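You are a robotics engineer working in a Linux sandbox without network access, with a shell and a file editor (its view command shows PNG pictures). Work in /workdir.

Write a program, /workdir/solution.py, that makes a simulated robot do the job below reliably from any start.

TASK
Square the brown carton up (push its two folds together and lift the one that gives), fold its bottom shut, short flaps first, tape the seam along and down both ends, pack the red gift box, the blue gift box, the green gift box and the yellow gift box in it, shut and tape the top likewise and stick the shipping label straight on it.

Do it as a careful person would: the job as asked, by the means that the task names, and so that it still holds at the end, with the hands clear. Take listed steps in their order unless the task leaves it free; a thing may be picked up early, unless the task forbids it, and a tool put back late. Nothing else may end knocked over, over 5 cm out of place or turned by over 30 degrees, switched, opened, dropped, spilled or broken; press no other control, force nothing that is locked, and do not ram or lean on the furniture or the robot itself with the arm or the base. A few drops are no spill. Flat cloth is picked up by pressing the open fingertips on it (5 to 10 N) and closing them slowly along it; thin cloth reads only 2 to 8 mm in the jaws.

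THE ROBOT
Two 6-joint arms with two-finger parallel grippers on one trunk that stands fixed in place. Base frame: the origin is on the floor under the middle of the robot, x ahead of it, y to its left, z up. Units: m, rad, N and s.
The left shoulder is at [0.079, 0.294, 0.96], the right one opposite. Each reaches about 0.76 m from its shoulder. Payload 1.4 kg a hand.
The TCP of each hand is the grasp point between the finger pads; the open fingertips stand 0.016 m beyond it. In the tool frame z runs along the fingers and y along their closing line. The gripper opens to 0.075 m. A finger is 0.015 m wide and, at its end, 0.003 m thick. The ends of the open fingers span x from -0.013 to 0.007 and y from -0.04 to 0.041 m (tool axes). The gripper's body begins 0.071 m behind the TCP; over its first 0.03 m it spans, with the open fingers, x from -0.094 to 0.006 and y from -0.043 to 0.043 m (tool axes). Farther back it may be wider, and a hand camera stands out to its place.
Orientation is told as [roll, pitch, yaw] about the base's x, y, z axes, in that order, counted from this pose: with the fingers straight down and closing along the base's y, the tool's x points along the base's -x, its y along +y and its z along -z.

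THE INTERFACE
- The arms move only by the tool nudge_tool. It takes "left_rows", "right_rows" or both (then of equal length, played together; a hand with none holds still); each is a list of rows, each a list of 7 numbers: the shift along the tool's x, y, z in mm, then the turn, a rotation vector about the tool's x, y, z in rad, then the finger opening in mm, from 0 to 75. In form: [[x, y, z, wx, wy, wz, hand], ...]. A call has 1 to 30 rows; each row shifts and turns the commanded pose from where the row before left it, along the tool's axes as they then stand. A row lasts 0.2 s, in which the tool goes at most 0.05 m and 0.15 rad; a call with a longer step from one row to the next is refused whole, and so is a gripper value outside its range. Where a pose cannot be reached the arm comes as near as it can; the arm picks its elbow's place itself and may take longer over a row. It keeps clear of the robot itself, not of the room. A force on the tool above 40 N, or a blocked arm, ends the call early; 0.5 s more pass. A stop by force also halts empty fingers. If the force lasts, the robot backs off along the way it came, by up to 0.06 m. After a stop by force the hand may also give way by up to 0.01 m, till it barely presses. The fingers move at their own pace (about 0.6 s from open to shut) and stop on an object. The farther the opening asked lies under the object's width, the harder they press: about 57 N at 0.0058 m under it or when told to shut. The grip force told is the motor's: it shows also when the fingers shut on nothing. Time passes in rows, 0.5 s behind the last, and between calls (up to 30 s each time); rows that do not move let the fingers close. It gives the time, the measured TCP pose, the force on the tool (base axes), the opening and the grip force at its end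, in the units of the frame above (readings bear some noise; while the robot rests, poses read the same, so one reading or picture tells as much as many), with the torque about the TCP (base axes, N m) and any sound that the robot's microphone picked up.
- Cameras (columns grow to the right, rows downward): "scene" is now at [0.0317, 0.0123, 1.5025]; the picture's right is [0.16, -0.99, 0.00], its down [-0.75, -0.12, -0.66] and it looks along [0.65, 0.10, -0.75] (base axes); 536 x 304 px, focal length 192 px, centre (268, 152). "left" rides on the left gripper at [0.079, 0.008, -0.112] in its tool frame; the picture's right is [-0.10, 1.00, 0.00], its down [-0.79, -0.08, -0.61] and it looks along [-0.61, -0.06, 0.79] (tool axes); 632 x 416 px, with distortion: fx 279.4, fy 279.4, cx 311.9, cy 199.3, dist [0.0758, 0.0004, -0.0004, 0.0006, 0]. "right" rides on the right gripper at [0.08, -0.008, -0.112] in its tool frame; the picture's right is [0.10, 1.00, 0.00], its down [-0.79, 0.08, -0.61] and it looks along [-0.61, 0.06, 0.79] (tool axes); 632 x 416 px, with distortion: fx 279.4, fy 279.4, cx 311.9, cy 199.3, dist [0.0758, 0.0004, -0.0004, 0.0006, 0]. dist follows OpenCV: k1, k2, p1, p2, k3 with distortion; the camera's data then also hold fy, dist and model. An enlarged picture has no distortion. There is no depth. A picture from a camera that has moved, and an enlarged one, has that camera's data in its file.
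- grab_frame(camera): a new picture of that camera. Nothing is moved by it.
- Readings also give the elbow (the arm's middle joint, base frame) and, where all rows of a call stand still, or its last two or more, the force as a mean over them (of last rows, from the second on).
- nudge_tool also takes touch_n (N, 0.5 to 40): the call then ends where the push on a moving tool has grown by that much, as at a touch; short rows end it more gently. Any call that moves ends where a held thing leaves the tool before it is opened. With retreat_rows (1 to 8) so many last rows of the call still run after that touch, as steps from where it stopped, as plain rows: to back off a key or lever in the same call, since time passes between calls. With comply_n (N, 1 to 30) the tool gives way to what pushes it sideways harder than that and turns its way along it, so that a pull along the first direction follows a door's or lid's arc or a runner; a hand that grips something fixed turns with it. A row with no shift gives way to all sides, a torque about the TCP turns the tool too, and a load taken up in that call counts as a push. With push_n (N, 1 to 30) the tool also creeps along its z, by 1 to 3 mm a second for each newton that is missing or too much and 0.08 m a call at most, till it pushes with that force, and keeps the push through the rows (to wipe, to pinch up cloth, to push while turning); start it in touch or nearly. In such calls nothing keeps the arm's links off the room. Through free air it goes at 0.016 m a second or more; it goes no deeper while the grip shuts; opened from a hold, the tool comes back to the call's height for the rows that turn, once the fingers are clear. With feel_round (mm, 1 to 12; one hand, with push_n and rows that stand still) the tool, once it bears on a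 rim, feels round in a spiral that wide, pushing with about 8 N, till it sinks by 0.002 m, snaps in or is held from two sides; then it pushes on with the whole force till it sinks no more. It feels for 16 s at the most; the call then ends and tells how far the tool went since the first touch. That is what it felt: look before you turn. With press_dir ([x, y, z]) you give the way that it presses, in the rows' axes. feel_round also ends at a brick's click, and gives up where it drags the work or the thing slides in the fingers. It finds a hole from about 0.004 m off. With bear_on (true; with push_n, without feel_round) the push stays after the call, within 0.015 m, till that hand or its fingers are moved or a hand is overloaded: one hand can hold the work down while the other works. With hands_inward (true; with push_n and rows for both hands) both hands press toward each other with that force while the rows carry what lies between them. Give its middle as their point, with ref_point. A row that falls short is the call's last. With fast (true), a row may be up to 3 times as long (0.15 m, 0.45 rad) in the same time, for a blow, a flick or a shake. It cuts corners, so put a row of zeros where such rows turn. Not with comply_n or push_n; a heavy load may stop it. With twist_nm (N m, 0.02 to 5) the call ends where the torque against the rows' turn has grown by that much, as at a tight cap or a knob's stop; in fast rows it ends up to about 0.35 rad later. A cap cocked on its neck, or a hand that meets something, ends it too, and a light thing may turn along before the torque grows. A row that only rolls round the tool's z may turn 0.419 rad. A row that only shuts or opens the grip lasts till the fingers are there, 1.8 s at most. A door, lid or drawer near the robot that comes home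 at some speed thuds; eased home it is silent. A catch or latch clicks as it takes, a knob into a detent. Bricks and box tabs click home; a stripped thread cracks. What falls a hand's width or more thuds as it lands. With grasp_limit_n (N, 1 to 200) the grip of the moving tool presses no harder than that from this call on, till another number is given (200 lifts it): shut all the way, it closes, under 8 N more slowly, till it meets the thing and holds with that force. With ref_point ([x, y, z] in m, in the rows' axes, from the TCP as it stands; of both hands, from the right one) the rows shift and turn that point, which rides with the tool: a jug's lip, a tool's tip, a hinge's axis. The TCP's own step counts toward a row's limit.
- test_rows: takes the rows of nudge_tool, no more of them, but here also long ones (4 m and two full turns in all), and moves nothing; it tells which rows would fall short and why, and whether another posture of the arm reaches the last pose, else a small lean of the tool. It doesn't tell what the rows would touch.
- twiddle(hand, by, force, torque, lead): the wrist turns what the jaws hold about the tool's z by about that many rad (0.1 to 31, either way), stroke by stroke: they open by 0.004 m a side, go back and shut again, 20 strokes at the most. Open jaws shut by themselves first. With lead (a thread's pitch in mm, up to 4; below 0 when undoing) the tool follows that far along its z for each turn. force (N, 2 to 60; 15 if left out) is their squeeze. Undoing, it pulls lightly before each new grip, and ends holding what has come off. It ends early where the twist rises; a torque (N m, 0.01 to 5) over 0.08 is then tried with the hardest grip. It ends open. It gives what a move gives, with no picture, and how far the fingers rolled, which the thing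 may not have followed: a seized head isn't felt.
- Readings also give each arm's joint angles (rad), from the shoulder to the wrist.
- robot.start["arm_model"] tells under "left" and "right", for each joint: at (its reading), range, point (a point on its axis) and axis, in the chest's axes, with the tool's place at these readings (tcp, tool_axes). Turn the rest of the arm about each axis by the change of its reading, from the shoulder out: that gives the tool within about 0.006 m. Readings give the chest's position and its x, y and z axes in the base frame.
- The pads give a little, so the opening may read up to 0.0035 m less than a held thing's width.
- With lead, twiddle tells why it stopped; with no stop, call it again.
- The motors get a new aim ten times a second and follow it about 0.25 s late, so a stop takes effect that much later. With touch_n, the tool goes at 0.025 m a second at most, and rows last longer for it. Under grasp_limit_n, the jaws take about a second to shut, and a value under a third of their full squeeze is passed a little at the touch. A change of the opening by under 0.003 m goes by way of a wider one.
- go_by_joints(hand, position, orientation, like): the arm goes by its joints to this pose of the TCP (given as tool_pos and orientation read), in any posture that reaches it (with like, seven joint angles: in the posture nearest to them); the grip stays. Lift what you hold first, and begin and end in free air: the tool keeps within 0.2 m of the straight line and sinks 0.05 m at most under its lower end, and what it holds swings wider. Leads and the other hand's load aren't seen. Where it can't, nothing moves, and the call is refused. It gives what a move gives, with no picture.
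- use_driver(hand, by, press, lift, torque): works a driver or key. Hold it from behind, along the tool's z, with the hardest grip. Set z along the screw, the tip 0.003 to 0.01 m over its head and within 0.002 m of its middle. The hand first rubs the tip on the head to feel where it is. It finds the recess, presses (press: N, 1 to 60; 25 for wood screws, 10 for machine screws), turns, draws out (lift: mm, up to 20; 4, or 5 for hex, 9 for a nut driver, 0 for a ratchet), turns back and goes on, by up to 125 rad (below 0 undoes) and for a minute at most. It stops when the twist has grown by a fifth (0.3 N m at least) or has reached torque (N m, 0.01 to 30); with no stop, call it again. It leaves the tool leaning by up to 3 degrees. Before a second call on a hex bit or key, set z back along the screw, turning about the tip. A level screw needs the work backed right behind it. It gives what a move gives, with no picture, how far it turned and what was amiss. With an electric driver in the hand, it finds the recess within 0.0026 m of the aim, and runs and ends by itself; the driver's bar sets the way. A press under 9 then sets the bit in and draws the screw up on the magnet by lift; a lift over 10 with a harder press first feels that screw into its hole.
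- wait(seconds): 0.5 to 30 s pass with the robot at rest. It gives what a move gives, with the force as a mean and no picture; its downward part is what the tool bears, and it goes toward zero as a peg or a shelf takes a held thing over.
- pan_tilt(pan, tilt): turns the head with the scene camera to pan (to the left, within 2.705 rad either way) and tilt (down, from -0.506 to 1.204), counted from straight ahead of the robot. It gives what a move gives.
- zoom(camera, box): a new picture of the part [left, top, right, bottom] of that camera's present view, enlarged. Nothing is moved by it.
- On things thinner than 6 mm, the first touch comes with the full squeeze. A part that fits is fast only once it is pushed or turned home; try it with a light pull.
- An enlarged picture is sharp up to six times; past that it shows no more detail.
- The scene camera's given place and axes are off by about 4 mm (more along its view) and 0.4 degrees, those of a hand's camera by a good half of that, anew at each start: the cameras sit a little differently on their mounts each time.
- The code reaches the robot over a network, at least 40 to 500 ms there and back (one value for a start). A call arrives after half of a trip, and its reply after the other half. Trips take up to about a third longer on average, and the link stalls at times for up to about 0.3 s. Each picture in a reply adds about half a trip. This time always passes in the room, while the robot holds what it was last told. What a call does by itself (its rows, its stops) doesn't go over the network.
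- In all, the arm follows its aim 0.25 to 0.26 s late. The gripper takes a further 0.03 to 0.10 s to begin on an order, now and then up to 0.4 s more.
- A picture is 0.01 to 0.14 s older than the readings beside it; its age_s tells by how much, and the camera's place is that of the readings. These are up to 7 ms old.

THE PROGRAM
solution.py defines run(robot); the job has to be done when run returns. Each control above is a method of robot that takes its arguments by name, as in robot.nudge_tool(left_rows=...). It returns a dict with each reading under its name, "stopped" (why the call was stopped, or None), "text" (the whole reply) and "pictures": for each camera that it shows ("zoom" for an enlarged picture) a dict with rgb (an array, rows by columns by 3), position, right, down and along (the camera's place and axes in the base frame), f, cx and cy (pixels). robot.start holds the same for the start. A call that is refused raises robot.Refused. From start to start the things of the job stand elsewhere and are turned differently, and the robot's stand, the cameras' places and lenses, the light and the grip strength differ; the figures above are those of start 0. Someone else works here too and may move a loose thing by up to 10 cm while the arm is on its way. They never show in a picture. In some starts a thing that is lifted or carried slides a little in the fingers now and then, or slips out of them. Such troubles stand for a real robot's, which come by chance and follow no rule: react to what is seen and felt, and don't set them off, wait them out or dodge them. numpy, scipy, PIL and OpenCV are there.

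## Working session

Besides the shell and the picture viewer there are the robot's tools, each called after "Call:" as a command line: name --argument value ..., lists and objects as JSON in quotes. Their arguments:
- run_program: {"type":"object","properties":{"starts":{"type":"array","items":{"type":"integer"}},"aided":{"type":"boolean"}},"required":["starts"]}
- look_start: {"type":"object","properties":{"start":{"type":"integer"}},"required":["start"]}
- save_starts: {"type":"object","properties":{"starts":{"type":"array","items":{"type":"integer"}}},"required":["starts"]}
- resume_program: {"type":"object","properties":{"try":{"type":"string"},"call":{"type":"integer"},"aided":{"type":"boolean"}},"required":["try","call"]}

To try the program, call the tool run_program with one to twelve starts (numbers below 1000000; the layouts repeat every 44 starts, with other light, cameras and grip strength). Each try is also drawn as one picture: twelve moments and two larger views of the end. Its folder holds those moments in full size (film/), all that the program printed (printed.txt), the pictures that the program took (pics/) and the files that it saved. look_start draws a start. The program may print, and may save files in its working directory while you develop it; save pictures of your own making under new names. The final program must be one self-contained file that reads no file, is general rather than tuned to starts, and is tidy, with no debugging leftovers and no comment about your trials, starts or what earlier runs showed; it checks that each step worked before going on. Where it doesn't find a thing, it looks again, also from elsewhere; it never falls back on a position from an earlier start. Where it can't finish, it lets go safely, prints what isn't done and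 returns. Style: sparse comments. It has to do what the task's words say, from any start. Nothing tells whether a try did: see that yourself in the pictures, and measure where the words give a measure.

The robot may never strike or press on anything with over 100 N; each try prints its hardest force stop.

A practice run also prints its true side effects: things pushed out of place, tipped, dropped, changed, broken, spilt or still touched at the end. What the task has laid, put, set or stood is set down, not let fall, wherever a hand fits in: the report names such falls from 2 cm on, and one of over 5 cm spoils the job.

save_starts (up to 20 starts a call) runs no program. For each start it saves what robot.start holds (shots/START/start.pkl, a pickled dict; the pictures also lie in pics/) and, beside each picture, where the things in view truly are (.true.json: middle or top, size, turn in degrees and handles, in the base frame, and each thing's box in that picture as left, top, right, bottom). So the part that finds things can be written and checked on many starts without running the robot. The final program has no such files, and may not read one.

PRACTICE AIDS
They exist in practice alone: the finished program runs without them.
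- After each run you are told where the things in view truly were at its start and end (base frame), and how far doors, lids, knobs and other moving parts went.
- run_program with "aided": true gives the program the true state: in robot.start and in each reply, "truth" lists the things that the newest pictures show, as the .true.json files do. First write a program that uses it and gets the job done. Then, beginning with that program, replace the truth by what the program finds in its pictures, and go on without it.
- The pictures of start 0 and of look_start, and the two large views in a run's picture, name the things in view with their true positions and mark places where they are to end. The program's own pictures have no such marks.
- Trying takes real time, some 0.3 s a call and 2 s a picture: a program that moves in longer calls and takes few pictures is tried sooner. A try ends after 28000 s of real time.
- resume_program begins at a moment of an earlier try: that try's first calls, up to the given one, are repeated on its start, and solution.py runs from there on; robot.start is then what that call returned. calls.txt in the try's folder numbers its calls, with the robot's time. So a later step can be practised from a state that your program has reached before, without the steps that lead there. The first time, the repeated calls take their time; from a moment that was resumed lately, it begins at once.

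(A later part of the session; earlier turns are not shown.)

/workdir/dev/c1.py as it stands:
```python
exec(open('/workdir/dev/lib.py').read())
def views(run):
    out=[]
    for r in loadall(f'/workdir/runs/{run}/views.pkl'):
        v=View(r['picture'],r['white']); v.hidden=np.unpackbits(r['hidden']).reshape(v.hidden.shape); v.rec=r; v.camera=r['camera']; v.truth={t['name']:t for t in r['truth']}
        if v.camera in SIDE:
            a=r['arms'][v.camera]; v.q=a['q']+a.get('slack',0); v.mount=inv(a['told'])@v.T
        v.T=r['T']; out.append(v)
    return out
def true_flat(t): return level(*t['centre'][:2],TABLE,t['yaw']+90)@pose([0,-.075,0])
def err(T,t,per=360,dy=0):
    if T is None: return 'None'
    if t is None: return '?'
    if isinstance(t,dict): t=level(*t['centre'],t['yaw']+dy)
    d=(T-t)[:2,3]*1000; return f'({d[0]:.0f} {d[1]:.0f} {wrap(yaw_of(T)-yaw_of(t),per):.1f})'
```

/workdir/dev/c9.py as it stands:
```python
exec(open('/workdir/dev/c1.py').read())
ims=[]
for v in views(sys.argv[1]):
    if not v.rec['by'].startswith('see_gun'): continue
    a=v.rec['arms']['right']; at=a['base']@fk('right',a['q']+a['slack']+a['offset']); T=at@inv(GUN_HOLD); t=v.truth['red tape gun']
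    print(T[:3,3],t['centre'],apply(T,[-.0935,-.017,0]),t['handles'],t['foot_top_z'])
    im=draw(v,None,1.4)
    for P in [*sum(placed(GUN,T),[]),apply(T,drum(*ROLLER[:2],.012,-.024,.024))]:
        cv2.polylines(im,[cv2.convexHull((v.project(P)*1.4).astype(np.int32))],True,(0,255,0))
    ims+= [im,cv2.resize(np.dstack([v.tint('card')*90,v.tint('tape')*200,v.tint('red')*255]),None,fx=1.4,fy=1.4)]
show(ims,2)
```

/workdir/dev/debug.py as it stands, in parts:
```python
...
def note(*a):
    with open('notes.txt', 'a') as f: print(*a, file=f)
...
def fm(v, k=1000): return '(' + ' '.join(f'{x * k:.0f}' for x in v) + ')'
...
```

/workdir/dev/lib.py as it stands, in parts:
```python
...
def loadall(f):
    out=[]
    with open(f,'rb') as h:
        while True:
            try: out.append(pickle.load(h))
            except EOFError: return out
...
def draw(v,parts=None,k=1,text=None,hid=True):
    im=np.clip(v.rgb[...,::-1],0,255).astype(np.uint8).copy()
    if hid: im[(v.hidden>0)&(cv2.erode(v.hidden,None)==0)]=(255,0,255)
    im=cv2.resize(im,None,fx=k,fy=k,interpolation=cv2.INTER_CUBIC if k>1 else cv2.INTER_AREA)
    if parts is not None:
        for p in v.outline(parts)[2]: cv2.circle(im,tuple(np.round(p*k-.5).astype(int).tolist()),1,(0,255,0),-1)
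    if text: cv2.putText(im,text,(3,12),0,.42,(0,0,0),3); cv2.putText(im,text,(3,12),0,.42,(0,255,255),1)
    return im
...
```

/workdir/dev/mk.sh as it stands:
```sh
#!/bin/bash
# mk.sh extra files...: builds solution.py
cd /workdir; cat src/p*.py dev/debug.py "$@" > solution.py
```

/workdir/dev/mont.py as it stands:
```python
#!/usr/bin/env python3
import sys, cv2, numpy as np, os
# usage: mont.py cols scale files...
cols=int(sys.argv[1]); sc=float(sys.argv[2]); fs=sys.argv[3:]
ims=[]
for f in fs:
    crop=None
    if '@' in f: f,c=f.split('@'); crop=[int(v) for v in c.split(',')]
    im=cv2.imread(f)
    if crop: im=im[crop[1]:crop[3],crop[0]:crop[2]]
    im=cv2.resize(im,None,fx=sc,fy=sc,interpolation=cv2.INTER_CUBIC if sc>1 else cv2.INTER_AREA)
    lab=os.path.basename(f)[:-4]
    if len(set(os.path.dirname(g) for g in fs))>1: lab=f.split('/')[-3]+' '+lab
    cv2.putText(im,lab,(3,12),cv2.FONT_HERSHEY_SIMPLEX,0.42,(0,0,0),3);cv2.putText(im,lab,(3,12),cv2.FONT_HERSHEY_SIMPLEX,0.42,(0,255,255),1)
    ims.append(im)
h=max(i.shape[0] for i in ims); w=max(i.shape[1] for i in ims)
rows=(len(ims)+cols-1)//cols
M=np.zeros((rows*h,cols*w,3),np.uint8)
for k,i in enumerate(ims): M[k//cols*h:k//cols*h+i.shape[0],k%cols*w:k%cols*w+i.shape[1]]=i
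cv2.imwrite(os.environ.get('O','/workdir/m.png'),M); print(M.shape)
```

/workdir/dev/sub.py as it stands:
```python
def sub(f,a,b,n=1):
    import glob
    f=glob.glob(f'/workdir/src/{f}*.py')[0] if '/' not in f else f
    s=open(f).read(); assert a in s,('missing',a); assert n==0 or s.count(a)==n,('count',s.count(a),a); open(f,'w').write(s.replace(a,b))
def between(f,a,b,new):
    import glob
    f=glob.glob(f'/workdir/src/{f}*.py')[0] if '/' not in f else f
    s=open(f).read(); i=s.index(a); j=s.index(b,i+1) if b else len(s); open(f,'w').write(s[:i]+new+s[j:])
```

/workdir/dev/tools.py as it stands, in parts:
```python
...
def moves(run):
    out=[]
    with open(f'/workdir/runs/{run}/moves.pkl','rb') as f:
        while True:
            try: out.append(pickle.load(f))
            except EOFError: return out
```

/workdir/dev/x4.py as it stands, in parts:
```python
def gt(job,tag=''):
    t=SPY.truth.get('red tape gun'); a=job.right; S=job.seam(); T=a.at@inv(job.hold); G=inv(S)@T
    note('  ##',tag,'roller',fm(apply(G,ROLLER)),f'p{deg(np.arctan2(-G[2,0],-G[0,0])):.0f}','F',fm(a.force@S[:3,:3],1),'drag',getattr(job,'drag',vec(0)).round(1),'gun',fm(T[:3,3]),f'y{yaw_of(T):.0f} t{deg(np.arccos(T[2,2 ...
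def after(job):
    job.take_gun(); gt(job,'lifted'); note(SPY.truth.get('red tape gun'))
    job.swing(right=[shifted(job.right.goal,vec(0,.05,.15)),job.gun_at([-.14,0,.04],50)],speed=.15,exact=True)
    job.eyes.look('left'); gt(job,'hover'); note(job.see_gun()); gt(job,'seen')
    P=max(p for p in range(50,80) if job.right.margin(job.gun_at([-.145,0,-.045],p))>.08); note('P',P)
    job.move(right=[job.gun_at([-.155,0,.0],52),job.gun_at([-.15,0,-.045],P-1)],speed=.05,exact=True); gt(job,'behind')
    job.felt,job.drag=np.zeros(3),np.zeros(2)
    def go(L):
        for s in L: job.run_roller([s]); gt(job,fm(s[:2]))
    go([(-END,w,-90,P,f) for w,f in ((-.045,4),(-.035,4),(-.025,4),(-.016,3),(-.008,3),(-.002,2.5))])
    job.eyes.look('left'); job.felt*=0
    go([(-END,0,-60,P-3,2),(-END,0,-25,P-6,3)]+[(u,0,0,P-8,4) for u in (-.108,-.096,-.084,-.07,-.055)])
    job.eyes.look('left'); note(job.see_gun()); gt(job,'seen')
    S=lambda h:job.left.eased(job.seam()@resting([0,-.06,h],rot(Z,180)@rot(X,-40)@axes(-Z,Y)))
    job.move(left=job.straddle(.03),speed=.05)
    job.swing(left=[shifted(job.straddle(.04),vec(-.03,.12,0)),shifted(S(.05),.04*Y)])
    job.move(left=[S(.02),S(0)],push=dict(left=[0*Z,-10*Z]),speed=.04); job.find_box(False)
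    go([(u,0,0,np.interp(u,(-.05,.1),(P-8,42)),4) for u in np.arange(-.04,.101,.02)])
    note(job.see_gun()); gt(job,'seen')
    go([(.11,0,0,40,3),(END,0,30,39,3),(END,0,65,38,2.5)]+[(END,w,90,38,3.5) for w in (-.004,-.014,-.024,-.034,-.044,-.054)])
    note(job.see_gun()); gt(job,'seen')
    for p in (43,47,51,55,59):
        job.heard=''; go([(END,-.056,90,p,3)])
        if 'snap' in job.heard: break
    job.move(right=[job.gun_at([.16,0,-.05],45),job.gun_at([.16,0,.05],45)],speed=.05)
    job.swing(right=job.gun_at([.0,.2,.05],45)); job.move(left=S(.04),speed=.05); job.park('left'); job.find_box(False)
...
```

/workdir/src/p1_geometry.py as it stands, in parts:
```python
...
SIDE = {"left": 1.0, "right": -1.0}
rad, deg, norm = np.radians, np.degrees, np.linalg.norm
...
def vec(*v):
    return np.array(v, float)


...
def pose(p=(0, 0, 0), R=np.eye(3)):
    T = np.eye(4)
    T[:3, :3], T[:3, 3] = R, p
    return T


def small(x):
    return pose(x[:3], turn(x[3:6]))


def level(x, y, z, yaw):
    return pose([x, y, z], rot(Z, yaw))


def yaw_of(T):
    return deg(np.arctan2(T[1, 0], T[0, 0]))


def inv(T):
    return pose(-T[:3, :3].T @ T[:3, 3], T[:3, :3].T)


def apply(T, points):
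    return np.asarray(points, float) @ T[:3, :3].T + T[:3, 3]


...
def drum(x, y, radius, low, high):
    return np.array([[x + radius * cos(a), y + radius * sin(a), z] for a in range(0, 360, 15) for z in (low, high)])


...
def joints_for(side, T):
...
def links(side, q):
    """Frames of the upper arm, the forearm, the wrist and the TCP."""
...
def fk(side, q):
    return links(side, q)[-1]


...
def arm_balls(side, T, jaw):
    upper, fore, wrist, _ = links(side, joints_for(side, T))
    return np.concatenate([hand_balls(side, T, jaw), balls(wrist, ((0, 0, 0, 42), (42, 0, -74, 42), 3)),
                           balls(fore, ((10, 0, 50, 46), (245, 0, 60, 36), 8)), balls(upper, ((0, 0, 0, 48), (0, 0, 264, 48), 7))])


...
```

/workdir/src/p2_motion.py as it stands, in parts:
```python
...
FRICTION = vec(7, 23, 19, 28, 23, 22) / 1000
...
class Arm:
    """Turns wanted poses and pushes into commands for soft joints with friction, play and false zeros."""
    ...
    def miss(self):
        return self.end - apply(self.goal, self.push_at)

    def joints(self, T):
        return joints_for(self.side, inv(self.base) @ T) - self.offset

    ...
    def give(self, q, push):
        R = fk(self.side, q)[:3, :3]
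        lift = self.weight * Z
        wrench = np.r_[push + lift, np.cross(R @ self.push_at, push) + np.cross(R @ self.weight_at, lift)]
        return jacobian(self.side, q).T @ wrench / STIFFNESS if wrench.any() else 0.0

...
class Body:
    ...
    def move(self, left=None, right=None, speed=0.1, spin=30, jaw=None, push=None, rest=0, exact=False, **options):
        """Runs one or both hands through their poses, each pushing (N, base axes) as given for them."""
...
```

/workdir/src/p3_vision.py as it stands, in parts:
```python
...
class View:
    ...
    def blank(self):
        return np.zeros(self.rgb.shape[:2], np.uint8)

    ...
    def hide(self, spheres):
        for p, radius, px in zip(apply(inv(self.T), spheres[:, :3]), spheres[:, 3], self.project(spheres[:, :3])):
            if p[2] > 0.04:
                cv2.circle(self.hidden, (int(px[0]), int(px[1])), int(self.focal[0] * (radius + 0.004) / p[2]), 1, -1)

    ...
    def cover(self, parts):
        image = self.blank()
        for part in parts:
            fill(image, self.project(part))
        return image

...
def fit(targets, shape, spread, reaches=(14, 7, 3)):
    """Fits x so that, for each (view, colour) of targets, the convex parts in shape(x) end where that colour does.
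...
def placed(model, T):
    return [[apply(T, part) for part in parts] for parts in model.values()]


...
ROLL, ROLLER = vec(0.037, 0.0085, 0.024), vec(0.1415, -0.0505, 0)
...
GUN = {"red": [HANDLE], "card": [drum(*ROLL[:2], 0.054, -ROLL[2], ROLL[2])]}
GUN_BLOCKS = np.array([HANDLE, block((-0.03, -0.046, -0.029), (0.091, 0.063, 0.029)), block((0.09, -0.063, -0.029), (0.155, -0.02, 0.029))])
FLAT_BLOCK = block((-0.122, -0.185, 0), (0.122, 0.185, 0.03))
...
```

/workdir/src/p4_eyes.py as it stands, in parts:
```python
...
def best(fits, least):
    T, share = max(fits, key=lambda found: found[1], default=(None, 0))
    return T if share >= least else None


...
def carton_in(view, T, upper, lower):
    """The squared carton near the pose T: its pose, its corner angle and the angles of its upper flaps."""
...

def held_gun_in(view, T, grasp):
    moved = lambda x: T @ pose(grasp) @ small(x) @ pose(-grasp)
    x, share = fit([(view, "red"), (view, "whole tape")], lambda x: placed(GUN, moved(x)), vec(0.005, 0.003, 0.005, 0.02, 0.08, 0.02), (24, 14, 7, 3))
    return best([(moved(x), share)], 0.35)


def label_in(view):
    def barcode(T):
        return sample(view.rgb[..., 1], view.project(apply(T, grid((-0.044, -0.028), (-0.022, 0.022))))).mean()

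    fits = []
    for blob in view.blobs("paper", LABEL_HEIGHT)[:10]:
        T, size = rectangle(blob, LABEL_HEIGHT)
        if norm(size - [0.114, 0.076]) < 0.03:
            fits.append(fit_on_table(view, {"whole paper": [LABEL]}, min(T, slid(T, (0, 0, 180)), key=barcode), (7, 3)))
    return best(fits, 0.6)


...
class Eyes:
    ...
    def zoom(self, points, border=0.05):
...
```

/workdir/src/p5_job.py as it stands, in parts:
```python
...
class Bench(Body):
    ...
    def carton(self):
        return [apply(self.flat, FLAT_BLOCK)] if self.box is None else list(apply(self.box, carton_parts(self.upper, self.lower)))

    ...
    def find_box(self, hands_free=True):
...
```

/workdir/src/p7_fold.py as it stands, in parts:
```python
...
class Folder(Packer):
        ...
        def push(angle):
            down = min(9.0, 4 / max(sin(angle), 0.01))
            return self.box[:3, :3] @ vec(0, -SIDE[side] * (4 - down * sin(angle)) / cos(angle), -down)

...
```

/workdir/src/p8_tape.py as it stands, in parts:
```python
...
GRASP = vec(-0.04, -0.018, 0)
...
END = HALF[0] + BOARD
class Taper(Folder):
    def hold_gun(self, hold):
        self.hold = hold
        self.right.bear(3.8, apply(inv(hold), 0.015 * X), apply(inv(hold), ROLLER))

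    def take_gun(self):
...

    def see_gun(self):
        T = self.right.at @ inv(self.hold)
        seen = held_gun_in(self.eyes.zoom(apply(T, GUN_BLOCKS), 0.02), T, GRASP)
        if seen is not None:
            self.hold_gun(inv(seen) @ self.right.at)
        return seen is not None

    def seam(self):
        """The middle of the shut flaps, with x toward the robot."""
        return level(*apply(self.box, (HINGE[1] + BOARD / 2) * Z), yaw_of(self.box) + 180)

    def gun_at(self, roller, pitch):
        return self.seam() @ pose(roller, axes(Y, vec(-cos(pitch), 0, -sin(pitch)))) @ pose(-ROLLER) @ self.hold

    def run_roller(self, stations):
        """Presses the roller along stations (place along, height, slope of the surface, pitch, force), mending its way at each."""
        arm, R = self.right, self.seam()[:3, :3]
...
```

View /workdir/m.png

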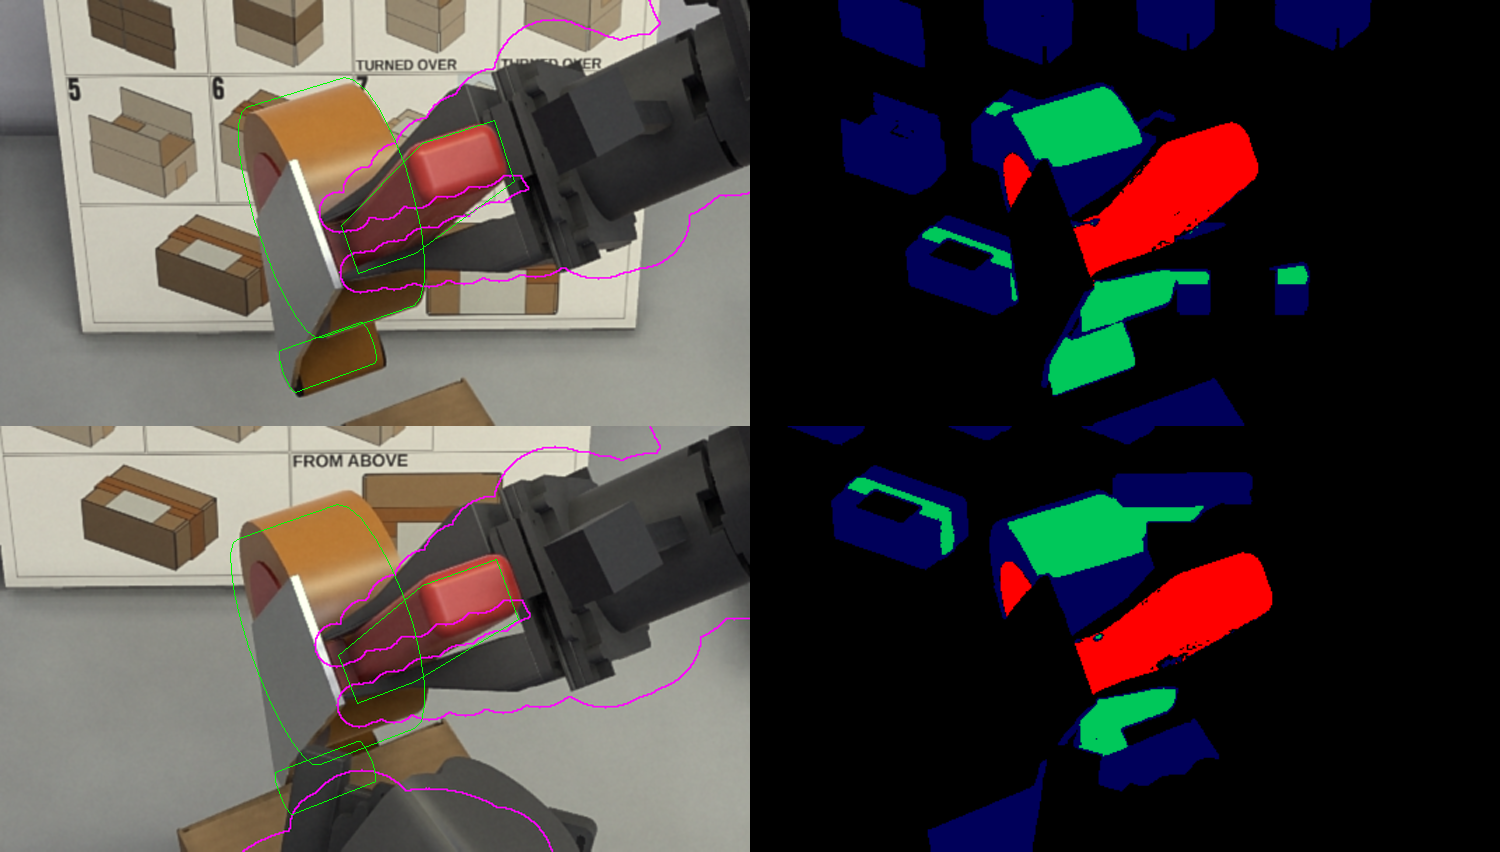

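```bash
cd /workdir && python3 - <<'E'
import sys; sys.path.insert(0,'dev')
from sub import *
between('p4','def held_gun_in','def label_in','''def held_gun_in(view, T, grasp):
    model = {"red": GUN["red"], "card": GUN["card"], "tape": GUN["card"] + [drum(*ROLLER[:2], 0.0125, -ROLL[2], ROLL[2]), TAPE_RUN]}
    moved = lambda x: T @ pose(grasp) @ small(x) @ pose(-grasp)
    x, share = fit([(view, name) for name in model], lambda x: placed(model, moved(x)), vec(0.002, 0.001, 0.003, 0.01, 0.04, 0.007), (16, 12, 7, 3))
    return best([(moved(x), share)], 0.2)


''')
sub('p3','GUN_BLOCKS =','TAPE_RUN = np.array([[x, y, z] for x, y in ((0.085, 0.005), (0.133, -0.059), (0.15, -0.045)) for z in (-ROLL[2], ROLL[2])])\nGUN_BLOCKS =')
sub('dev/c9.py',"    im=draw(v,None,1.4)\n","""    v.hidden*=0; l=v.rec['arms']['left']; v.hide(arm_balls('left',l['base']@fk('left',l['q']+l['offset']),l['width']))
    _b=best; best=lambda f,l:(print('share',f[0][1]),_b(f,l))[1]; T0=T; T=held_gun_in(v,T,GRASP); best=_b
    print('  fit',T[:3,3]-t['centre'],apply(T,[-.0935,-.017,0])-t['handles'][0],yaw_of(T),t['yaw'],deg(np.arccos(T[2,2])),t['tilt'],apply(inv(T0)@T,ROLLER)-ROLLER)
    im=draw(v,None,1.4)
""")
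sub('dev/c9.py',"ims+= [im,","ims+=[im] or [")
E
OMP_NUM_THREADS=1 python3 dev/c9.py 036_start1
```

```text
[0.4913 0.024  1.0809] [0.497, 0.02, 1.075] [ 0.4262 -0.0058  1.1435] [[0.431, -0.008, 1.139]] [0.915, 1.235]
share 0.4430379746835443
  fit [-0.0053  0.0036  0.0043] [-0.0045  0.0039  0.0037] 22.410239983668188 23.0 88.4214235692211 89 [ 0.0007 -0.0027  0.0038]
[ 0.4316 -0.0031  1.035 ] [0.441, -0.009, 1.034] [ 0.372  -0.0294  1.1042] [[0.38, -0.035, 1.101]] [0.871, 1.196]
share 0.42424242424242425
  fit [-0.0053  0.0029  0.005 ] [-0.0051  0.0035  0.0065] 22.039586630372813 22.0 88.53626340567541 89 [-0.0014  0.0057  0.006 ]
```

View /workdir/m.png

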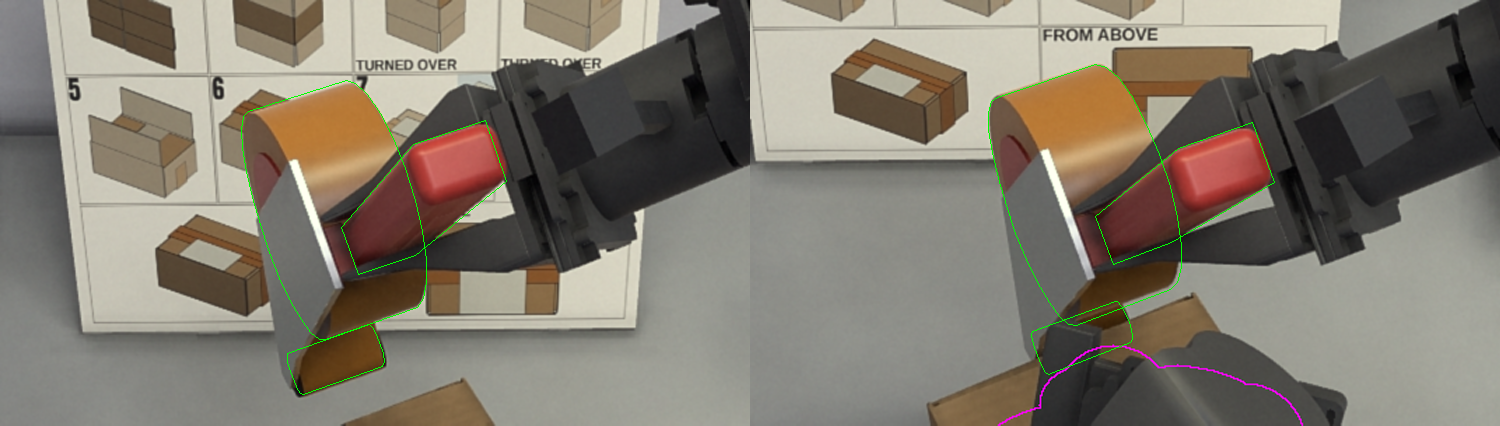

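```bash
cd /workdir && python3 - <<'E'
import sys; sys.path.insert(0,'dev')
from sub import *
between('p8','    def see_gun','    def seam','''    def see_gun(self):
        """Takes from one picture how the gun sits in the hand and where the carton stands."""
        T = self.right.at @ inv(self.hold)
        view = self.eyes.zoom(np.concatenate([*apply(T, GUN_BLOCKS), *self.carton()]), 0.015)
        view.hidden |= cv2.dilate(view.cover(apply(T, GUN_BLOCKS)), None, iterations=8)
        found = carton_in(view, self.box, self.upper, self.lower)
        if found is not None:
            self.box = found[0]
        view.hidden = view.blank()
        view.hide(arm_balls("left", self.left.at, self.left.width))
        seen = held_gun_in(view, T, GRASP)
        if seen is not None:
            self.hold_gun(inv(seen) @ self.right.at)
        return seen is not None, found is not None

''')
s=open('dev/x4.py').read()
a=s.index("    go([(-END,w,-90"); b=s.index("    S=lambda")
s=s[:a]+'''    def see(): r=job.see_gun(); gt(job,f'seen{r} box {fm(job.box[:3,3])} {yaw_of(job.box):.0f}')
    go([(-END,-.04,-90,P,3)]); see()
    go([(-END,w,-90,P,f) for w,f in ((-.036,3),(-.024,3),(-.012,3),(0,2))])
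    job.felt*=0; job.drag[0]=0
    go([(-END,.008,-45,P-3,1.5)]); job.drag[0]=0
    go([(-.108,.008,0,P-6,2)]+[(u,0,0,P-8,4) for u in (-.104,-.09,-.075,-.06)]); see()
    if job.right.miss[2]<-.012: return
'''+s[b:]
s=s.replace("note(job.see_gun()); gt(job,'seen')\n    go","see()\n    go").replace("note(job.see_gun()); gt(job,'seen')\n    for","see()\n    for")
s=s.replace("    job.take_gun()","    job.move(left=job.left.goal,push=dict(left=-14*Z)); job.take_gun()").replace("[0*Z,-10*Z]","[0*Z,-14*Z]").replace("job.find_box(False)\n    go","see()\n    go").replace("[-.15,0,-.045]","[-.145,0,-.04]")
open('dev/x4.py','w').write(s)
E
dev/mk.sh dev/x4.py
```

```text
(no output)
```

Call:
resume_program --try "035_start1" --call 231 --aided true

```text
start 1: the program ran to its end; ended at 525 s after 25 calls; force stops 0; side effects: parcel back bottom is still touched; parcel front bottom is still touched; parcel gun is still touched; picture: runs/037_start1/film.png
truly, at the start (base frame, m): brown carton middle [0.46, -0.015, 0.742], turned -90.0 degrees; red gift box middle [0.641, 0.076, 0.756], turned -118.0 degrees; brown carton inside top [0.42, -0.015, 0.818], turned -90.0 degrees; blue gift box middle [0.428, 0.309, 0.756], turned 133.0 degrees; green gift box middle [0.363, 0.186, 0.756], turned -14.0 degrees; yellow gift box middle [0.493, 0.156, 0.756], turned -106.0 degrees; shipping label middle [0.68, -0.37, 0.815], turned -90.0 degrees; brown carton back bottom flap middle [0.376, -0.165, 0.751], turned to 0.0 degrees (shut 90.0, open 0.0); brown carton front bottom flap middle [0.376, -0.015, 0.742], turned to 0.0 degrees (shut 90.0, open 0.0); brown carton left bottom flap middle [0.38, 0.02, 0.748], turned to 0.0 degrees (shut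 90.0, open 0.0); brown carton back wall middle [0.46, -0.165, 0.751], turned to 178.0 degrees (shut 90.0, open 0.0); brown carton left wall middle [0.46, 0.02, 0.748], turned to 2.0 degrees (shut 90.0, open 0.0); brown carton back top flap middle [0.544, -0.165, 0.751], turned to 0.0 degrees (shut 90.0, open 0.0); brown carton front top flap middle [0.544, -0.015, 0.742], turned to 0.0 degrees (shut 90.0, open 0.0); brown carton left top flap middle [0.54, 0.02, 0.748], turned to 0.0 degrees (shut 90.0, open 0.0)
truly, at the end (base frame, m): brown carton middle [0.346, 0.041, 0.861], turned -158.0 degrees; red gift box middle [0.552, 0.451, 0.756], turned -92.0 degrees; brown carton inside top [0.375, -0.03, 0.901], turned -158.0 degrees; blue gift box middle [0.428, 0.309, 0.756], turned 133.0 degrees; green gift box middle [0.353, 0.45, 0.756], turned -91.0 degrees; yellow gift box middle [0.55, 0.336, 0.756], turned -150.0 degrees; shipping label middle [0.68, -0.37, 0.815], turned -90.0 degrees; brown carton right bottom flap middle [0.308, -0.056, 0.903], turned to 90.0 degrees (shut 90.0, open 0.0); brown carton back bottom flap middle [0.393, -0.064, 0.907], turned to 90.1 degrees (shut 90.0, open 0.0); brown carton front bottom flap middle [0.361, 0.006, 0.907], turned to 90.3 degrees (shut 90.0, open 0.0); red tape gun middle [0.451, -0.007, 1.037], turned 22.0 degrees; brown carton back wall middle [0.408, -0.1, 0.861], turned to 88.9 degrees (shut 90.0, open 0.0); brown carton right wall middle [0.273, -0.072, 0.861], turned to 91.1 degrees (shut 90.0, open 0.0); brown carton left bottom flap middle [0.445, -0.002, 0.903], turned to 90.0 degrees (shut 90.0, open 0.0); brown carton left wall middle [0.48, 0.013, 0.861], turned to 91.1 degrees (shut 90.0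, open 0.0); brown carton right top flap middle [0.273, -0.072, 0.781], turned to -0.0 degrees (shut 90.0, open 0.0)
truly, parts that move: brown carton back bottom flap turns from 90 (shut) to 0 (open) degrees: 0 at the start, 0 to 90.2 on the way, 90.1 at the end; brown carton front bottom flap turns from 90 (shut) to 0 (open) degrees: 0 at the start, 0 to 90.3 on the way, 90.3 at the end; brown carton left bottom flap turns from 90 (shut) to 0 (open) degrees: 0 at the start, 0 to 90 on the way, 90 at the end; brown carton back wall turns from 90 (shut) to 0 (open) degrees: 178 at the start, 88.4 to 178 on the way, 88.9 at the end; brown carton left wall turns from 90 (shut) to 0 (open) degrees: 2 at the start, 2 to 91.6 on the way, 91.1 at the end; brown carton back top flap turns from 90 (shut) to 0 (open) degrees: 0 at the start, 0 to 0 on the way, 0 at the end; brown carton front top flap turns from 90 (shut) to 0 (open) degrees: 0 at the start, 0 to 2.3 on the way, 2 at the end; brown carton left top flap turns from 90 (shut) to 0 (open) degrees: 0 at the start, 0 to 0 on the way, 0 at the end
```

```bash
cd /workdir && R=$(ls -d runs/* | tail -1); grep -v "^ #.*run_roller\|take_gun" $R/notes.txt | sed 's/ gun (.*//' | cut -c1-200 | head -80; python3 dev/mont.py 3 0.8 $(ls $R/pics/*.png | tail -12)
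```

```text
resumed /workdir/runs/035_start1/state_478.90_0.355.pkl 478.9
== end @231 479s
 #232 480s after:1393 l(361 -44 915) e(10 -5 8) F(-0 1 18) w75 B(416 -13 861) y25 t180 w92 b[- 90 90 90] t[- -0 2 -]
   found tape
  ## lifted roller (7 537 -49) p1 F (-0 -0 -6) drag [0.]
{'name': 'red tape gun', 'centre': [0.482, -0.48, 0.861], 'size': [0.307, 0.125, 0.058], 'yaw': 10.0, 'tilt': 1, 'foot_top_z': [0.828, 0.894], 'handles': [[0.393, -0.514, 0.862]]}
 #240 499s after:1394 r(538 44 941) e(-4 -5 -7) F(-3 -0 -5) w22 B(416 -13 861) y25 t180 w92 b[- 90 90 90] t[- -0 2 -]
  ## hover roller (-134 2 33) p51 F (3 -1 -5) drag [0.]
(True, True)
  ## seen roller (-133 3 33) p51 F (3 -1 -5) drag [0.]
P 62
 #243 503s after:1397 r(542 44 864) e(-4 -8 -4) F(1 -1 -4) w22 B(417 -13 861) y25 t180 w92 b[90 90 90 90] t[- -0 2 -]
  ## behind roller (-138 5 -44) p62 F (-1 1 -4) drag [0.]
  ## (-114 -40) roller (-133 1 -50) p61 F (-10 1 -3) drag [ 0.8 -0.1]
  ## seen(True, True) box (415 -10 861) 25 roller (-134 3 -50) p61 F (-10 1 -3) drag [ 0.8 -0.1]
  ## (-114 -36) roller (-128 2 -37) p62 F (2 -1 -6) drag [ 0.9 -0.2]
  ## (-114 -24) roller (-123 -1 -23) p63 F (2 -1 -6) drag [ 0.8 -0.1]
  ## (-114 -12) roller (-121 -1 -18) p63 F (-1 -0 -6) drag [1.3 0. ]
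  ## (-114 0) roller (-123 -0 1) p62 F (2 -2 -6) drag [1.3 0.1]
  ## (-114 8) roller (-122 3 -4) p61 F (-9 2 -2) drag [ 1.2 -0.1]
  ## (-108 8) roller (-120 8 6) p56 F (-7 2 -2) drag [ 0.9 -0.7]
  ## (-104 0) roller (-121 8 -14) p53 F (-10 -0 -1) drag [ 2.3 -1.2]
   > heard: rip
  ## (-90 0) roller (-113 12 -13) p52 F (-11 1 -2) drag [ 4.  -2.1]
  ## (-75 0) roller (-85 11 -15) p54 F (-11 2 -2) drag [ 4.  -2.8]
  ## (-60 0) roller (-66 8 -17) p55 F (-11 2 -2) drag [ 4.  -3.4]
  ## seen(False, True) box (376 -26 861) 23 roller (-109 6 -17) p55 F (-11 1 -2) drag [ 4.  -3.4]
(666, 1518, 3)
```

View /workdir/m.png

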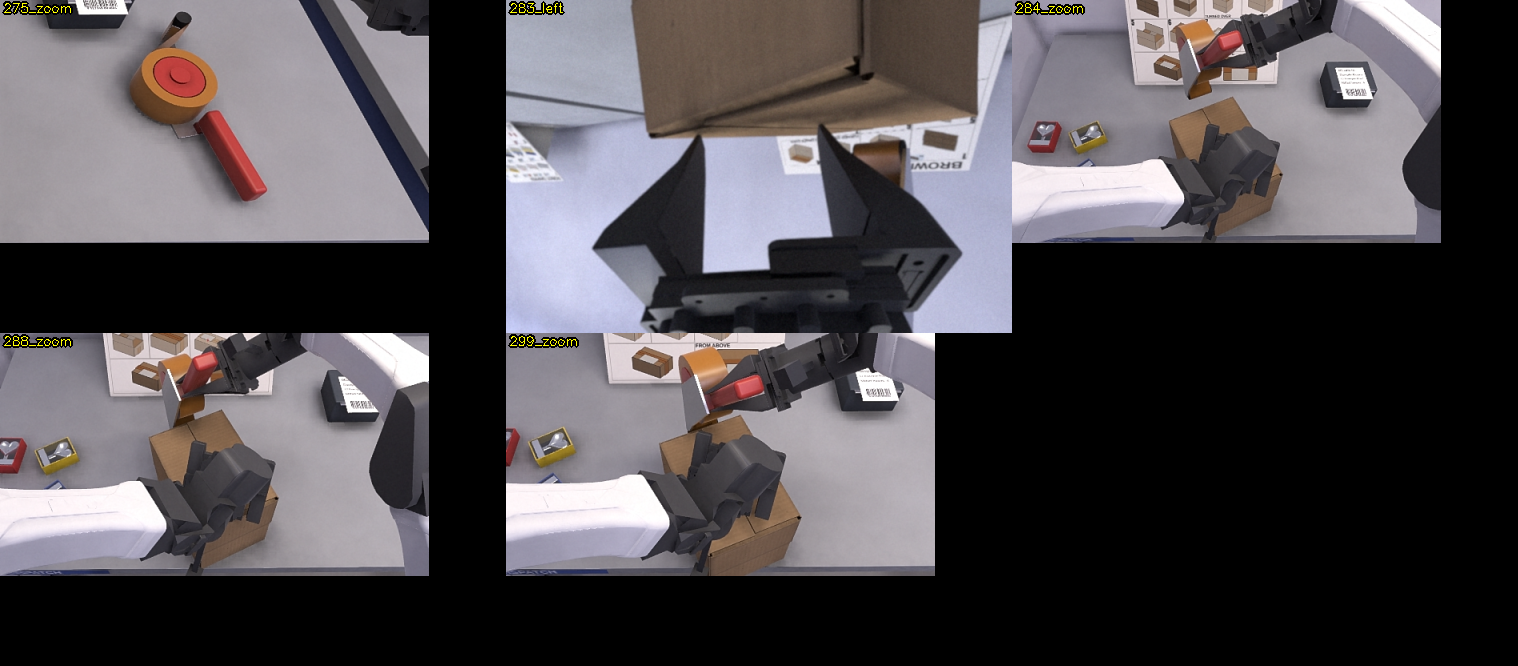

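```bash
cd /workdir && cat > dev/c10.py <<'E'
exec(open('/workdir/dev/c1.py').read())
f=lambda v,k=1000:' '.join(f'{x*k:4.0f}' for x in v)
last=None
for m in loadall(f'runs/{sys.argv[1]}/moves.pkl'):
    if 'right' not in m['rows'] or m['call']<int(sys.argv[2]): continue
    a=Arm.__new__(Arm); a.__dict__=m['arms']['right']
    c=joints_for('right',a.command); g=a.joints(a.goal); w=a.give(a.q,0*Z)
    print(m['call'],'dq',f(a.q-last if last is not None else a.q),'| cmd-q-wt',f(c-a.q-w),'| lead',f(a.lead,10).replace('  ',' '),'| q-goal',f(a.q-g))
    last=a.q
S=level(0,0,0,205)[:3,:3]
print('give/N u',f(a.give(a.q,S@X)-w),' v',f(a.give(a.q,S@Y)-w),' w',f(a.give(a.q,Z)-w),'wt',f(w), a.q)
E
OMP_NUM_THREADS=1 python3 dev/c10.py 037_start1 239
```

```text
239 dq -626  429 1903  338 1071 -699 | cmd-q-wt    7  -41  -11   23   10   21 | lead  10 -10 -10  10  5  10 | q-goal   -0   18   -8    4    1    0
240 dq  955  128 -833  631 -460 2131 | cmd-q-wt    0   -3   -3  -27   -2   10 | lead   0  0  0  0  0  0 | q-goal   -0    3    3   25    3  -10
243 dq    1  324 -352  229   11  -27 | cmd-q-wt    3   -0   -3  -34  -10   25 | lead   0  0  0  0  0  0 | q-goal   -3    0    2   33   11  -25
244 dq    3  -72  158 -108  -11   19 | cmd-q-wt    9  -40   25  101  -32   56 | lead  10 -10  10 -10 -10  10 | q-goal    2   21    4  -34   -0   -1
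246 dq    1   13  -77   79   -2    9 | cmd-q-wt   11   19  -10   99  -48   55 | lead  10  10 -10  10 -10  10 | q-goal    0    1   -3   14    1   -2
247 dq   -0    4  -61   63   -9    3 | cmd-q-wt   12   21  -10   89  -43   52 | lead  10  10 -10  10 -10  10 | q-goal    1   -1   -5   23   -8    2
248 dq   -0    3  -26   26    3   -2 | cmd-q-wt   11  -11  -23  110    2   44 | lead  10  -0 -10  10  9  6 | q-goal    1    8    9    3   -5    1
249 dq   -0   16 -103   76    4  -17 | cmd-q-wt    8    5   -0   60   -3   33 | lead  10  10 -10  10  10  -0 | q-goal    2   11  -20   17   -0  -15
250 dq   -5  -84  172 -113    9    3 | cmd-q-wt    4  -48   22   17    9   50 | lead   2 -10  10 -10  4  10 | q-goal   -1   33    4   -2   13  -13
251 dq  -10 -179  303 -212   -1   -1 | cmd-q-wt    0  -41   28   35  -14   41 | lead  -10 -10  10 -10 -10  10 | q-goal   -6   32    1  -35   17  -11
252 dq    1  -75  226 -202   -1    1 | cmd-q-wt    7  -32   29  129   -7   61 | lead  -3 -10  10 -10 -10  10 | q-goal   -3   36   13  -68   19  -10
253 dq   -5  -52   74  -31   12   -6 | cmd-q-wt   14  -38   44  236  -42   78 | lead  -4 -10  10  10 -10  10 | q-goal   -6   42    4  -78   33  -12
254 dq   -3  -68   81   33   -5   -8 | cmd-q-wt   23  -30   52  235  -68  102 | lead  -2 -10  10  10 -10  10 | q-goal   -5   34    2  -26   29  -15
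255 dq   -2  -55   77  -11   -9   -2 | cmd-q-wt   26  -34   52  234  -79  100 | lead  -2 -10  10  10 -10  10 | q-goal   -4   37    2  -23   21  -12
give/N u    1    1    4   30   -4   11  v   -6   -0   -0   -4   26   -2  w    0   -6   -5  -14  -15   -4 wt    0  -21  -17  -41  -54   -8 [0.3104 0.3332 1.5417 0.795  0.6122 1.4027]
```

```bash
cd /workdir && cat > dev/c11.py <<'E'
exec(open('/workdir/dev/c1.py').read())
def U(side,q):
    up,fo,wr,T=links(side,q)
    return 9.81*(1.47*apply(up,[0,0,.13])[2]+.98*apply(fo,[.12,0,.055])[2]+.47*apply(wr,[0.01,0,-.055])[2]+.4*apply(T,[-.044,0,-.16])[2]+.75*apply(T,[-.03,0,-.09])[2])
def grav(side,q): return np.array([(U(side,q+d)-U(side,q))/1e-5 for d in np.eye(6)*1e-5])
D=[]
for k,f in enumerate(sorted(glob.glob('runs/03[45]_*/moves.pkl'))):
    last={}
    for m in loadall(f):
        for s in m['rows']:
            a=Arm.__new__(Arm); a.__dict__=m['arms'][s]
            if s in last and m['by'].split(':')[0] in('calibrate','park','pick','shift') and not a.push.any():
                c=joints_for(s,a.command); g=grav(s,a.q)
                for j in range(6):
                    if abs(a.lead[j])==1 and (a.q[j]-last[s][j])*a.lead[j]>.12: D.append((k*2+(s=='left'),j,a.lead[j],g[j],(c-a.q)[j]*1000))
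            last[s]=a.q
D=np.array(D)
for j in range(6):
    d=D[D[:,1]==j]; A=np.column_stack([d[:,2],d[:,2]*abs(d[:,3]),d[:,3],d[:,3]*0+1])
    x=least_squares(lambda x:np.r_[A@x-d[:,4],x*1e-3],np.zeros(4),loss='soft_l1').x; r=A@x-d[:,4]
    print(j,len(d),x.round(1),'res',np.percentile(abs(r),(50,90)).round(1),'old',np.percentile(abs(d[:,2]*FRICTION[j]*1000-d[:,4]),(50,90)).round(1),'g',d[:,3].min().round(1),d[:,3].max().round(1))
    print('   per arm',' '.join(f'{np.median((d[:,4]*d[:,2])[d[:,0]==k]/abs(A@x)[d[:,0]==k]):.2f}' for k in np.unique(d[:,0])))
d=D[D[:,1]==1]
for s in(-1,1):
    e=d[d[:,2]==s]; print(s,[(g,int(np.median(e[abs(e[:,3]-g)<.5,4]))) for g in range(-13,3) if (abs(e[:,3]-g)<.5).any()])
print(grav('right',vec(0.3104,0.7,0.9,1.1,0.6122,1.4027)))
E
OMP_NUM_THREADS=1 python3 dev/c11.py
```

```text
0 194 [ 7.   0.   0.  -1.2] res [ 4.2 26.6] old [ 4.  27.8] g 0.0 0.0
   per arm 1.16 1.50 -0.03 0.73 2.13 1.25 0.41 1.09 -0.94 -0.01 1.75 1.65 0.49 2.05 0.99 0.96 1.44 0.67 0.68 0.61 1.60
1 166 [6.7 2.5 1.1 3. ] res [ 4.4 16.1] old [ 9.9 21.6] g -14.5 0.2
   per arm 0.87 1.03 0.62 0.79 1.54 1.00 0.96 1.68 0.30 1.08 0.73 1.38 2.12 0.48 1.49 0.94 0.94 0.90 1.00 0.70 1.20 1.01
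2 164 [0.9 3.3 1.4 4.4] res [ 5.7 28.4] old [ 6.8 31.7] g -6.4 -4.5
   per arm 0.75 0.98 1.11 0.92 1.17 1.06 1.41 0.82 1.13 0.68 0.73 0.72 1.01 2.10 1.18 0.79 1.26 0.97 0.88
3 188 [21.5  3.2 -1.1  0.7] res [ 4.5 16.9] old [ 5.8 18.3] g -1.4 0.6
   per arm 0.75 0.96 0.95 1.09 1.41 1.24 1.18 0.94 1.73 0.74 1.24 0.85 0.82 1.78 0.97 0.83 1.03 1.23 1.07
4 148 [19.7 -8.4 11.8 -1.3] res [ 3.8 30.5] old [ 5.6 28.8] g -0.4 0.4
   per arm 1.41 1.24 0.75 0.98 0.45 1.14 1.01 0.84 1.03 0.96 1.02 1.52 0.80 0.89 1.08 1.44
5 185 [ 18.3 -86.   -1.5  -0.3] res [ 5.9 17.7] old [ 7.5 18.3] g -0.1 0.1
   per arm 1.34 1.41 1.92 0.88 2.21 1.60 2.00 1.58 2.02 1.52 1.65 1.52 1.87 1.92 1.41 0.98 0.92 1.25 0.98 0.56 0.51 1.01
-1 [(-10, -45), (-9, -34), (-8, -28), (-7, -27), (-6, -26), (-5, -20), (-4, -19), (-3, -10), (-2, -19), (-1, -5), (0, -15)]
1 [(-13, 21), (-12, 28), (-11, 30), (-10, 24), (-9, 17), (-8, 18), (-7, 20), (-6, 18), (-5, 16)]
[  0.     -11.2337  -5.6881  -0.5997  -0.4864   0.0562]
```

```bash
cd /workdir && cat >> dev/c11.py <<'E'
print()
for f in sorted(glob.glob('runs/03[45]_*/moves.pkl'))[-5:]:
    for s in SIDE:
        o=[]
        for m in loadall(f):
            if s in m['rows'] and m['by'].split(':')[0] in('calibrate','park'):
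                a=m['arms'][s]; o.append(f"{m['call']}:{((joints_for(s,a['command'])-a['q'])[0]-a['lead'][0]*.007)*1000:.0f}")
        print(f[5:16],s,' '.join(o))
E
OMP_NUM_THREADS=1 python3 dev/c11.py | tail -10; grep -h "^   >" runs/03[45]_*/notes.txt | cut -c1-110 | sed 's/[0-9.]\+/N/g' | sort | uniq -c
```

```text
034_start8/ left 1:-2 23:3
034_start8/ right 1:-1 42:-7
035_start1/ left 1:-0 6:4 8:2 10:-4 12:-2 14:1 16:-1 18:1 20:-4 22:1 24:1 77:-3 88:-0 92:-3 96:-6 112:-7 127:-6 135:0 141:-2 147:1 153:-1 159:1 165:2 180:-11
035_start1/ right 1:2 26:-4 28:0 30:-1 32:-10 34:-4 36:4 38:-9 40:-1 42:0 44:-23 135:-22 141:-22 147:-15 153:-18 159:-18 165:-18 180:11 201:12 229:-0
035_start13 left 1:-6 6:-2 8:3 10:2 12:1 14:2 16:-4 18:0 20:-8 22:1 24:2 78:3 91:-31 102:-54 117:-67 125:-16 131:-5 137:-25 143:-7 149:-8 155:-22 161:-31 167:-12
035_start13 right 1:7 26:-6 28:1 30:2 32:-0 34:3 36:0 38:3 40:3 42:5 44:23 125:-29 131:3 137:-29 143:2 149:-49 155:29 161:-32 167:-11
035_start16 left 1:-7 6:-2 8:2 10:3 12:-4 14:6 16:1 18:6 20:6 22:3 24:-8 75:-8 88:4 102:-2 116:51 131:60 139:59 145:59 151:55 157:55 163:58 169:54 175:63 181:59
035_start16 right 1:-1 26:-4 28:-1 30:-2 32:-2 34:0 36:2 38:-2 40:3 42:-5 44:1 139:-5 145:-4 151:6 157:2 163:7 169:7 175:16 181:12
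035_start3/ left 1:-5 6:-1 8:-1 10:-2 12:3 14:-3 16:1 18:2 20:2 22:-0 24:-7 78:3 83:-22 88:-25 93:-9 98:4 103:4 108:-6 113:-13 118:-14 123:-16 128:54 133:42 138:-12 143:-15 148:-14 153:-15 161:-7 167:-9 173:-5 179:-10 185:-3 191:-3 197:-19 203:-18
035_start3/ right 1:-6 26:-3 28:3 30:-3 32:5 34:-5 36:-1 38:4 40:3 42:-2 44:-0 161:2 167:-2 173:2 179:-1 185:3 191:3 197:-4 203:6
      9    > left hand out of reach, approached as far as the arm can: row N (row N: the arm would meet the robot's 
     22    > left hand out of reach, approached as far as the arm can: row N (row N: the arm would meet the robot's bo
      1    > stopped in row N (left hand): the force on the tool passed its limit at N N (the readings are from afte
      5    > stopped in row N (left hand): the force on the tool passed its limit at N N (the readings are from after
      1    > stopped in row N (left hand): the held thing left the tool; the commanded pose is now the measured one
      1    > stopped in row N (right hand): the force on the tool passed its limit at N N (the readings are from afte
```

```bash
cd /workdir && python3 - <<'E'
s=open('dev/c11.py').read()
s=s[:s.index("    print('   per arm'")].replace("in('calibrate','park','pick','shift')","in('calibrate',)")
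s+='''    print('   offs',' '.join(f'{np.mean(-r[d[:,0]==k]):.0f}' for k in np.unique(d[:,0])))
    print('   scale',' '.join(f'{np.mean((-r*d[:,2])[d[:,0]==k]):.0f}' for k in np.unique(d[:,0])))
for j in (1,2):
  d=D[D[:,1]==j]
  for s in(-1,1):
    e=d[d[:,2]==s]; print(j,s,[(g,int(np.median(e[abs(e[:,3]-g)<.5,4]))) for g in range(-13,3) if (abs(e[:,3]-g)<.5).any()])
'''
open('dev/c11.py','w').write(s)
E
OMP_NUM_THREADS=1 python3 dev/c11.py; grep -h "^   >" runs/03[456]_*/notes.txt | sed 's/[0-9.]\+/N/g' | sort | uniq -c; grep -n -B1 -A2 "^   >" runs/035_start16/notes.txt | cut -c1-200 | head -20
```

```text
0 60 [ 6.3  0.   0.  -0. ] res [2.  5.5] old [2.5 5.5] g 0.0 0.0
   offs -3 -0 1 -2 -1 2 -0 -0
   scale 4 3 0 0 0 2 -2 -0
1 66 [ 6.8  2.4  0.4 -1. ] res [2.2 9.2] old [ 5.8 13.8] g -12.9 0.2
   offs -7 3 1 2 1 -4 -1 -1
   scale -0 2 -3 -2 0 -2 -1 2
2 64 [-8.9  5.3  3.9 17.4] res [ 3.2 10.3] old [ 3.5 12.2] g -6.4 -4.5
   offs 5 -5 -1 0 -0 -1 2 -1
   scale -3 4 -1 -1 -2 1 -0 2
3 60 [20.6  5.2 -0.5  0.5] res [2.7 8.2] old [ 5.4 11.2] g -1.2 0.4
   offs -4 3 3 -1 1 3 -1 -2
   scale -4 -3 3 -2 -1 0 2 4
4 67 [19.  -2.5  7.7 -0.4] res [1.8 4.5] old [3.6 7.7] g -0.4 0.4
   offs -1 0 1 -0 0 0 -0 1
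   scale 0 0 1 -1 -3 -1 1 1
5 55 [12.3 53.5  9.3  1. ] res [1.8 6.7] old [ 8.5 12.9] g -0.1 0.1
   offs -5 1 1 -2 -3 5 0 1
   scale 5 -0 -2 2 2 -4 1 -1
1 -1 [(-9, -34), (-8, -24), (-7, -27), (-6, -26), (-5, -20), (-4, -19), (-3, -10), (-2, -15), (-1, -13), (0, -15)]
1 1 [(-13, 28), (-12, 32), (-11, 30), (-10, 25), (-9, 17), (-8, 17), (-7, 20), (-6, 18), (-5, 16)]
2 -1 [(-6, -27), (-5, -19)]
2 1 [(-6, 17), (-5, 16), (-4, 15)]
      3    > left hand out of reach, approached as far as the arm can: row N (row N: the arm would meet the other arm; short by N m and N rad)
     31    > left hand out of reach, approached as far as the arm can: row N (row N: the arm would meet the robot's body; short by N m and N rad)
      5    > right hand out of reach, approached as far as the arm can: row N (row N: the arm would meet the other arm; short by N m and N rad)
      6    > stopped in row N (left hand): the force on the tool passed its limit at N N (the readings are from after the stop); the commanded pose is now the measured one
      1    > stopped in row N (left hand): the held thing left the tool; the commanded pose is now the measured one
      2    > stopped in row N (right hand): the force on the tool passed its limit at N N (the readings are from after the stop) (hand on the other arm); the commanded pose is now the measured one
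      1    > stopped in row N (right hand): the force on the tool passed its limit at N N (the readings are from after the stop); the commanded pose is now the measured one
      4    > the left forearm leant on something, up to N N
73- #111 195s shift:942 l(310 413 809) e(-0 -2 -2) F(3 1 -1) w56 B(438 39 749) y-21 t99 w2
74:   > left hand out of reach, approached as far as the arm can: row 6 (row 6: the arm would meet the robot's body; short by 0.004 m and 0.0 rad)
75- #112 197s put:930 l(307 412 768) e(0 0 0) F(1 -0 0) w56 B(438 39 749) y-21 t99 w2
76:   > left hand out of reach, approached as far as the arm can: row 1 (row 1: the arm would meet the robot's body; short by 0.009 m and 0.017 rad)
77- #113 198s put:931 l(308 412 768) e(0 0 0) F(0 0 0) w56 B(438 39 749) y-21 t99 w2
78- #114 199s put:932 l(309 412 768) e(0 0 -0) F(0 -1 2) w75 B(438 39 749) y-21 t99 w2
```

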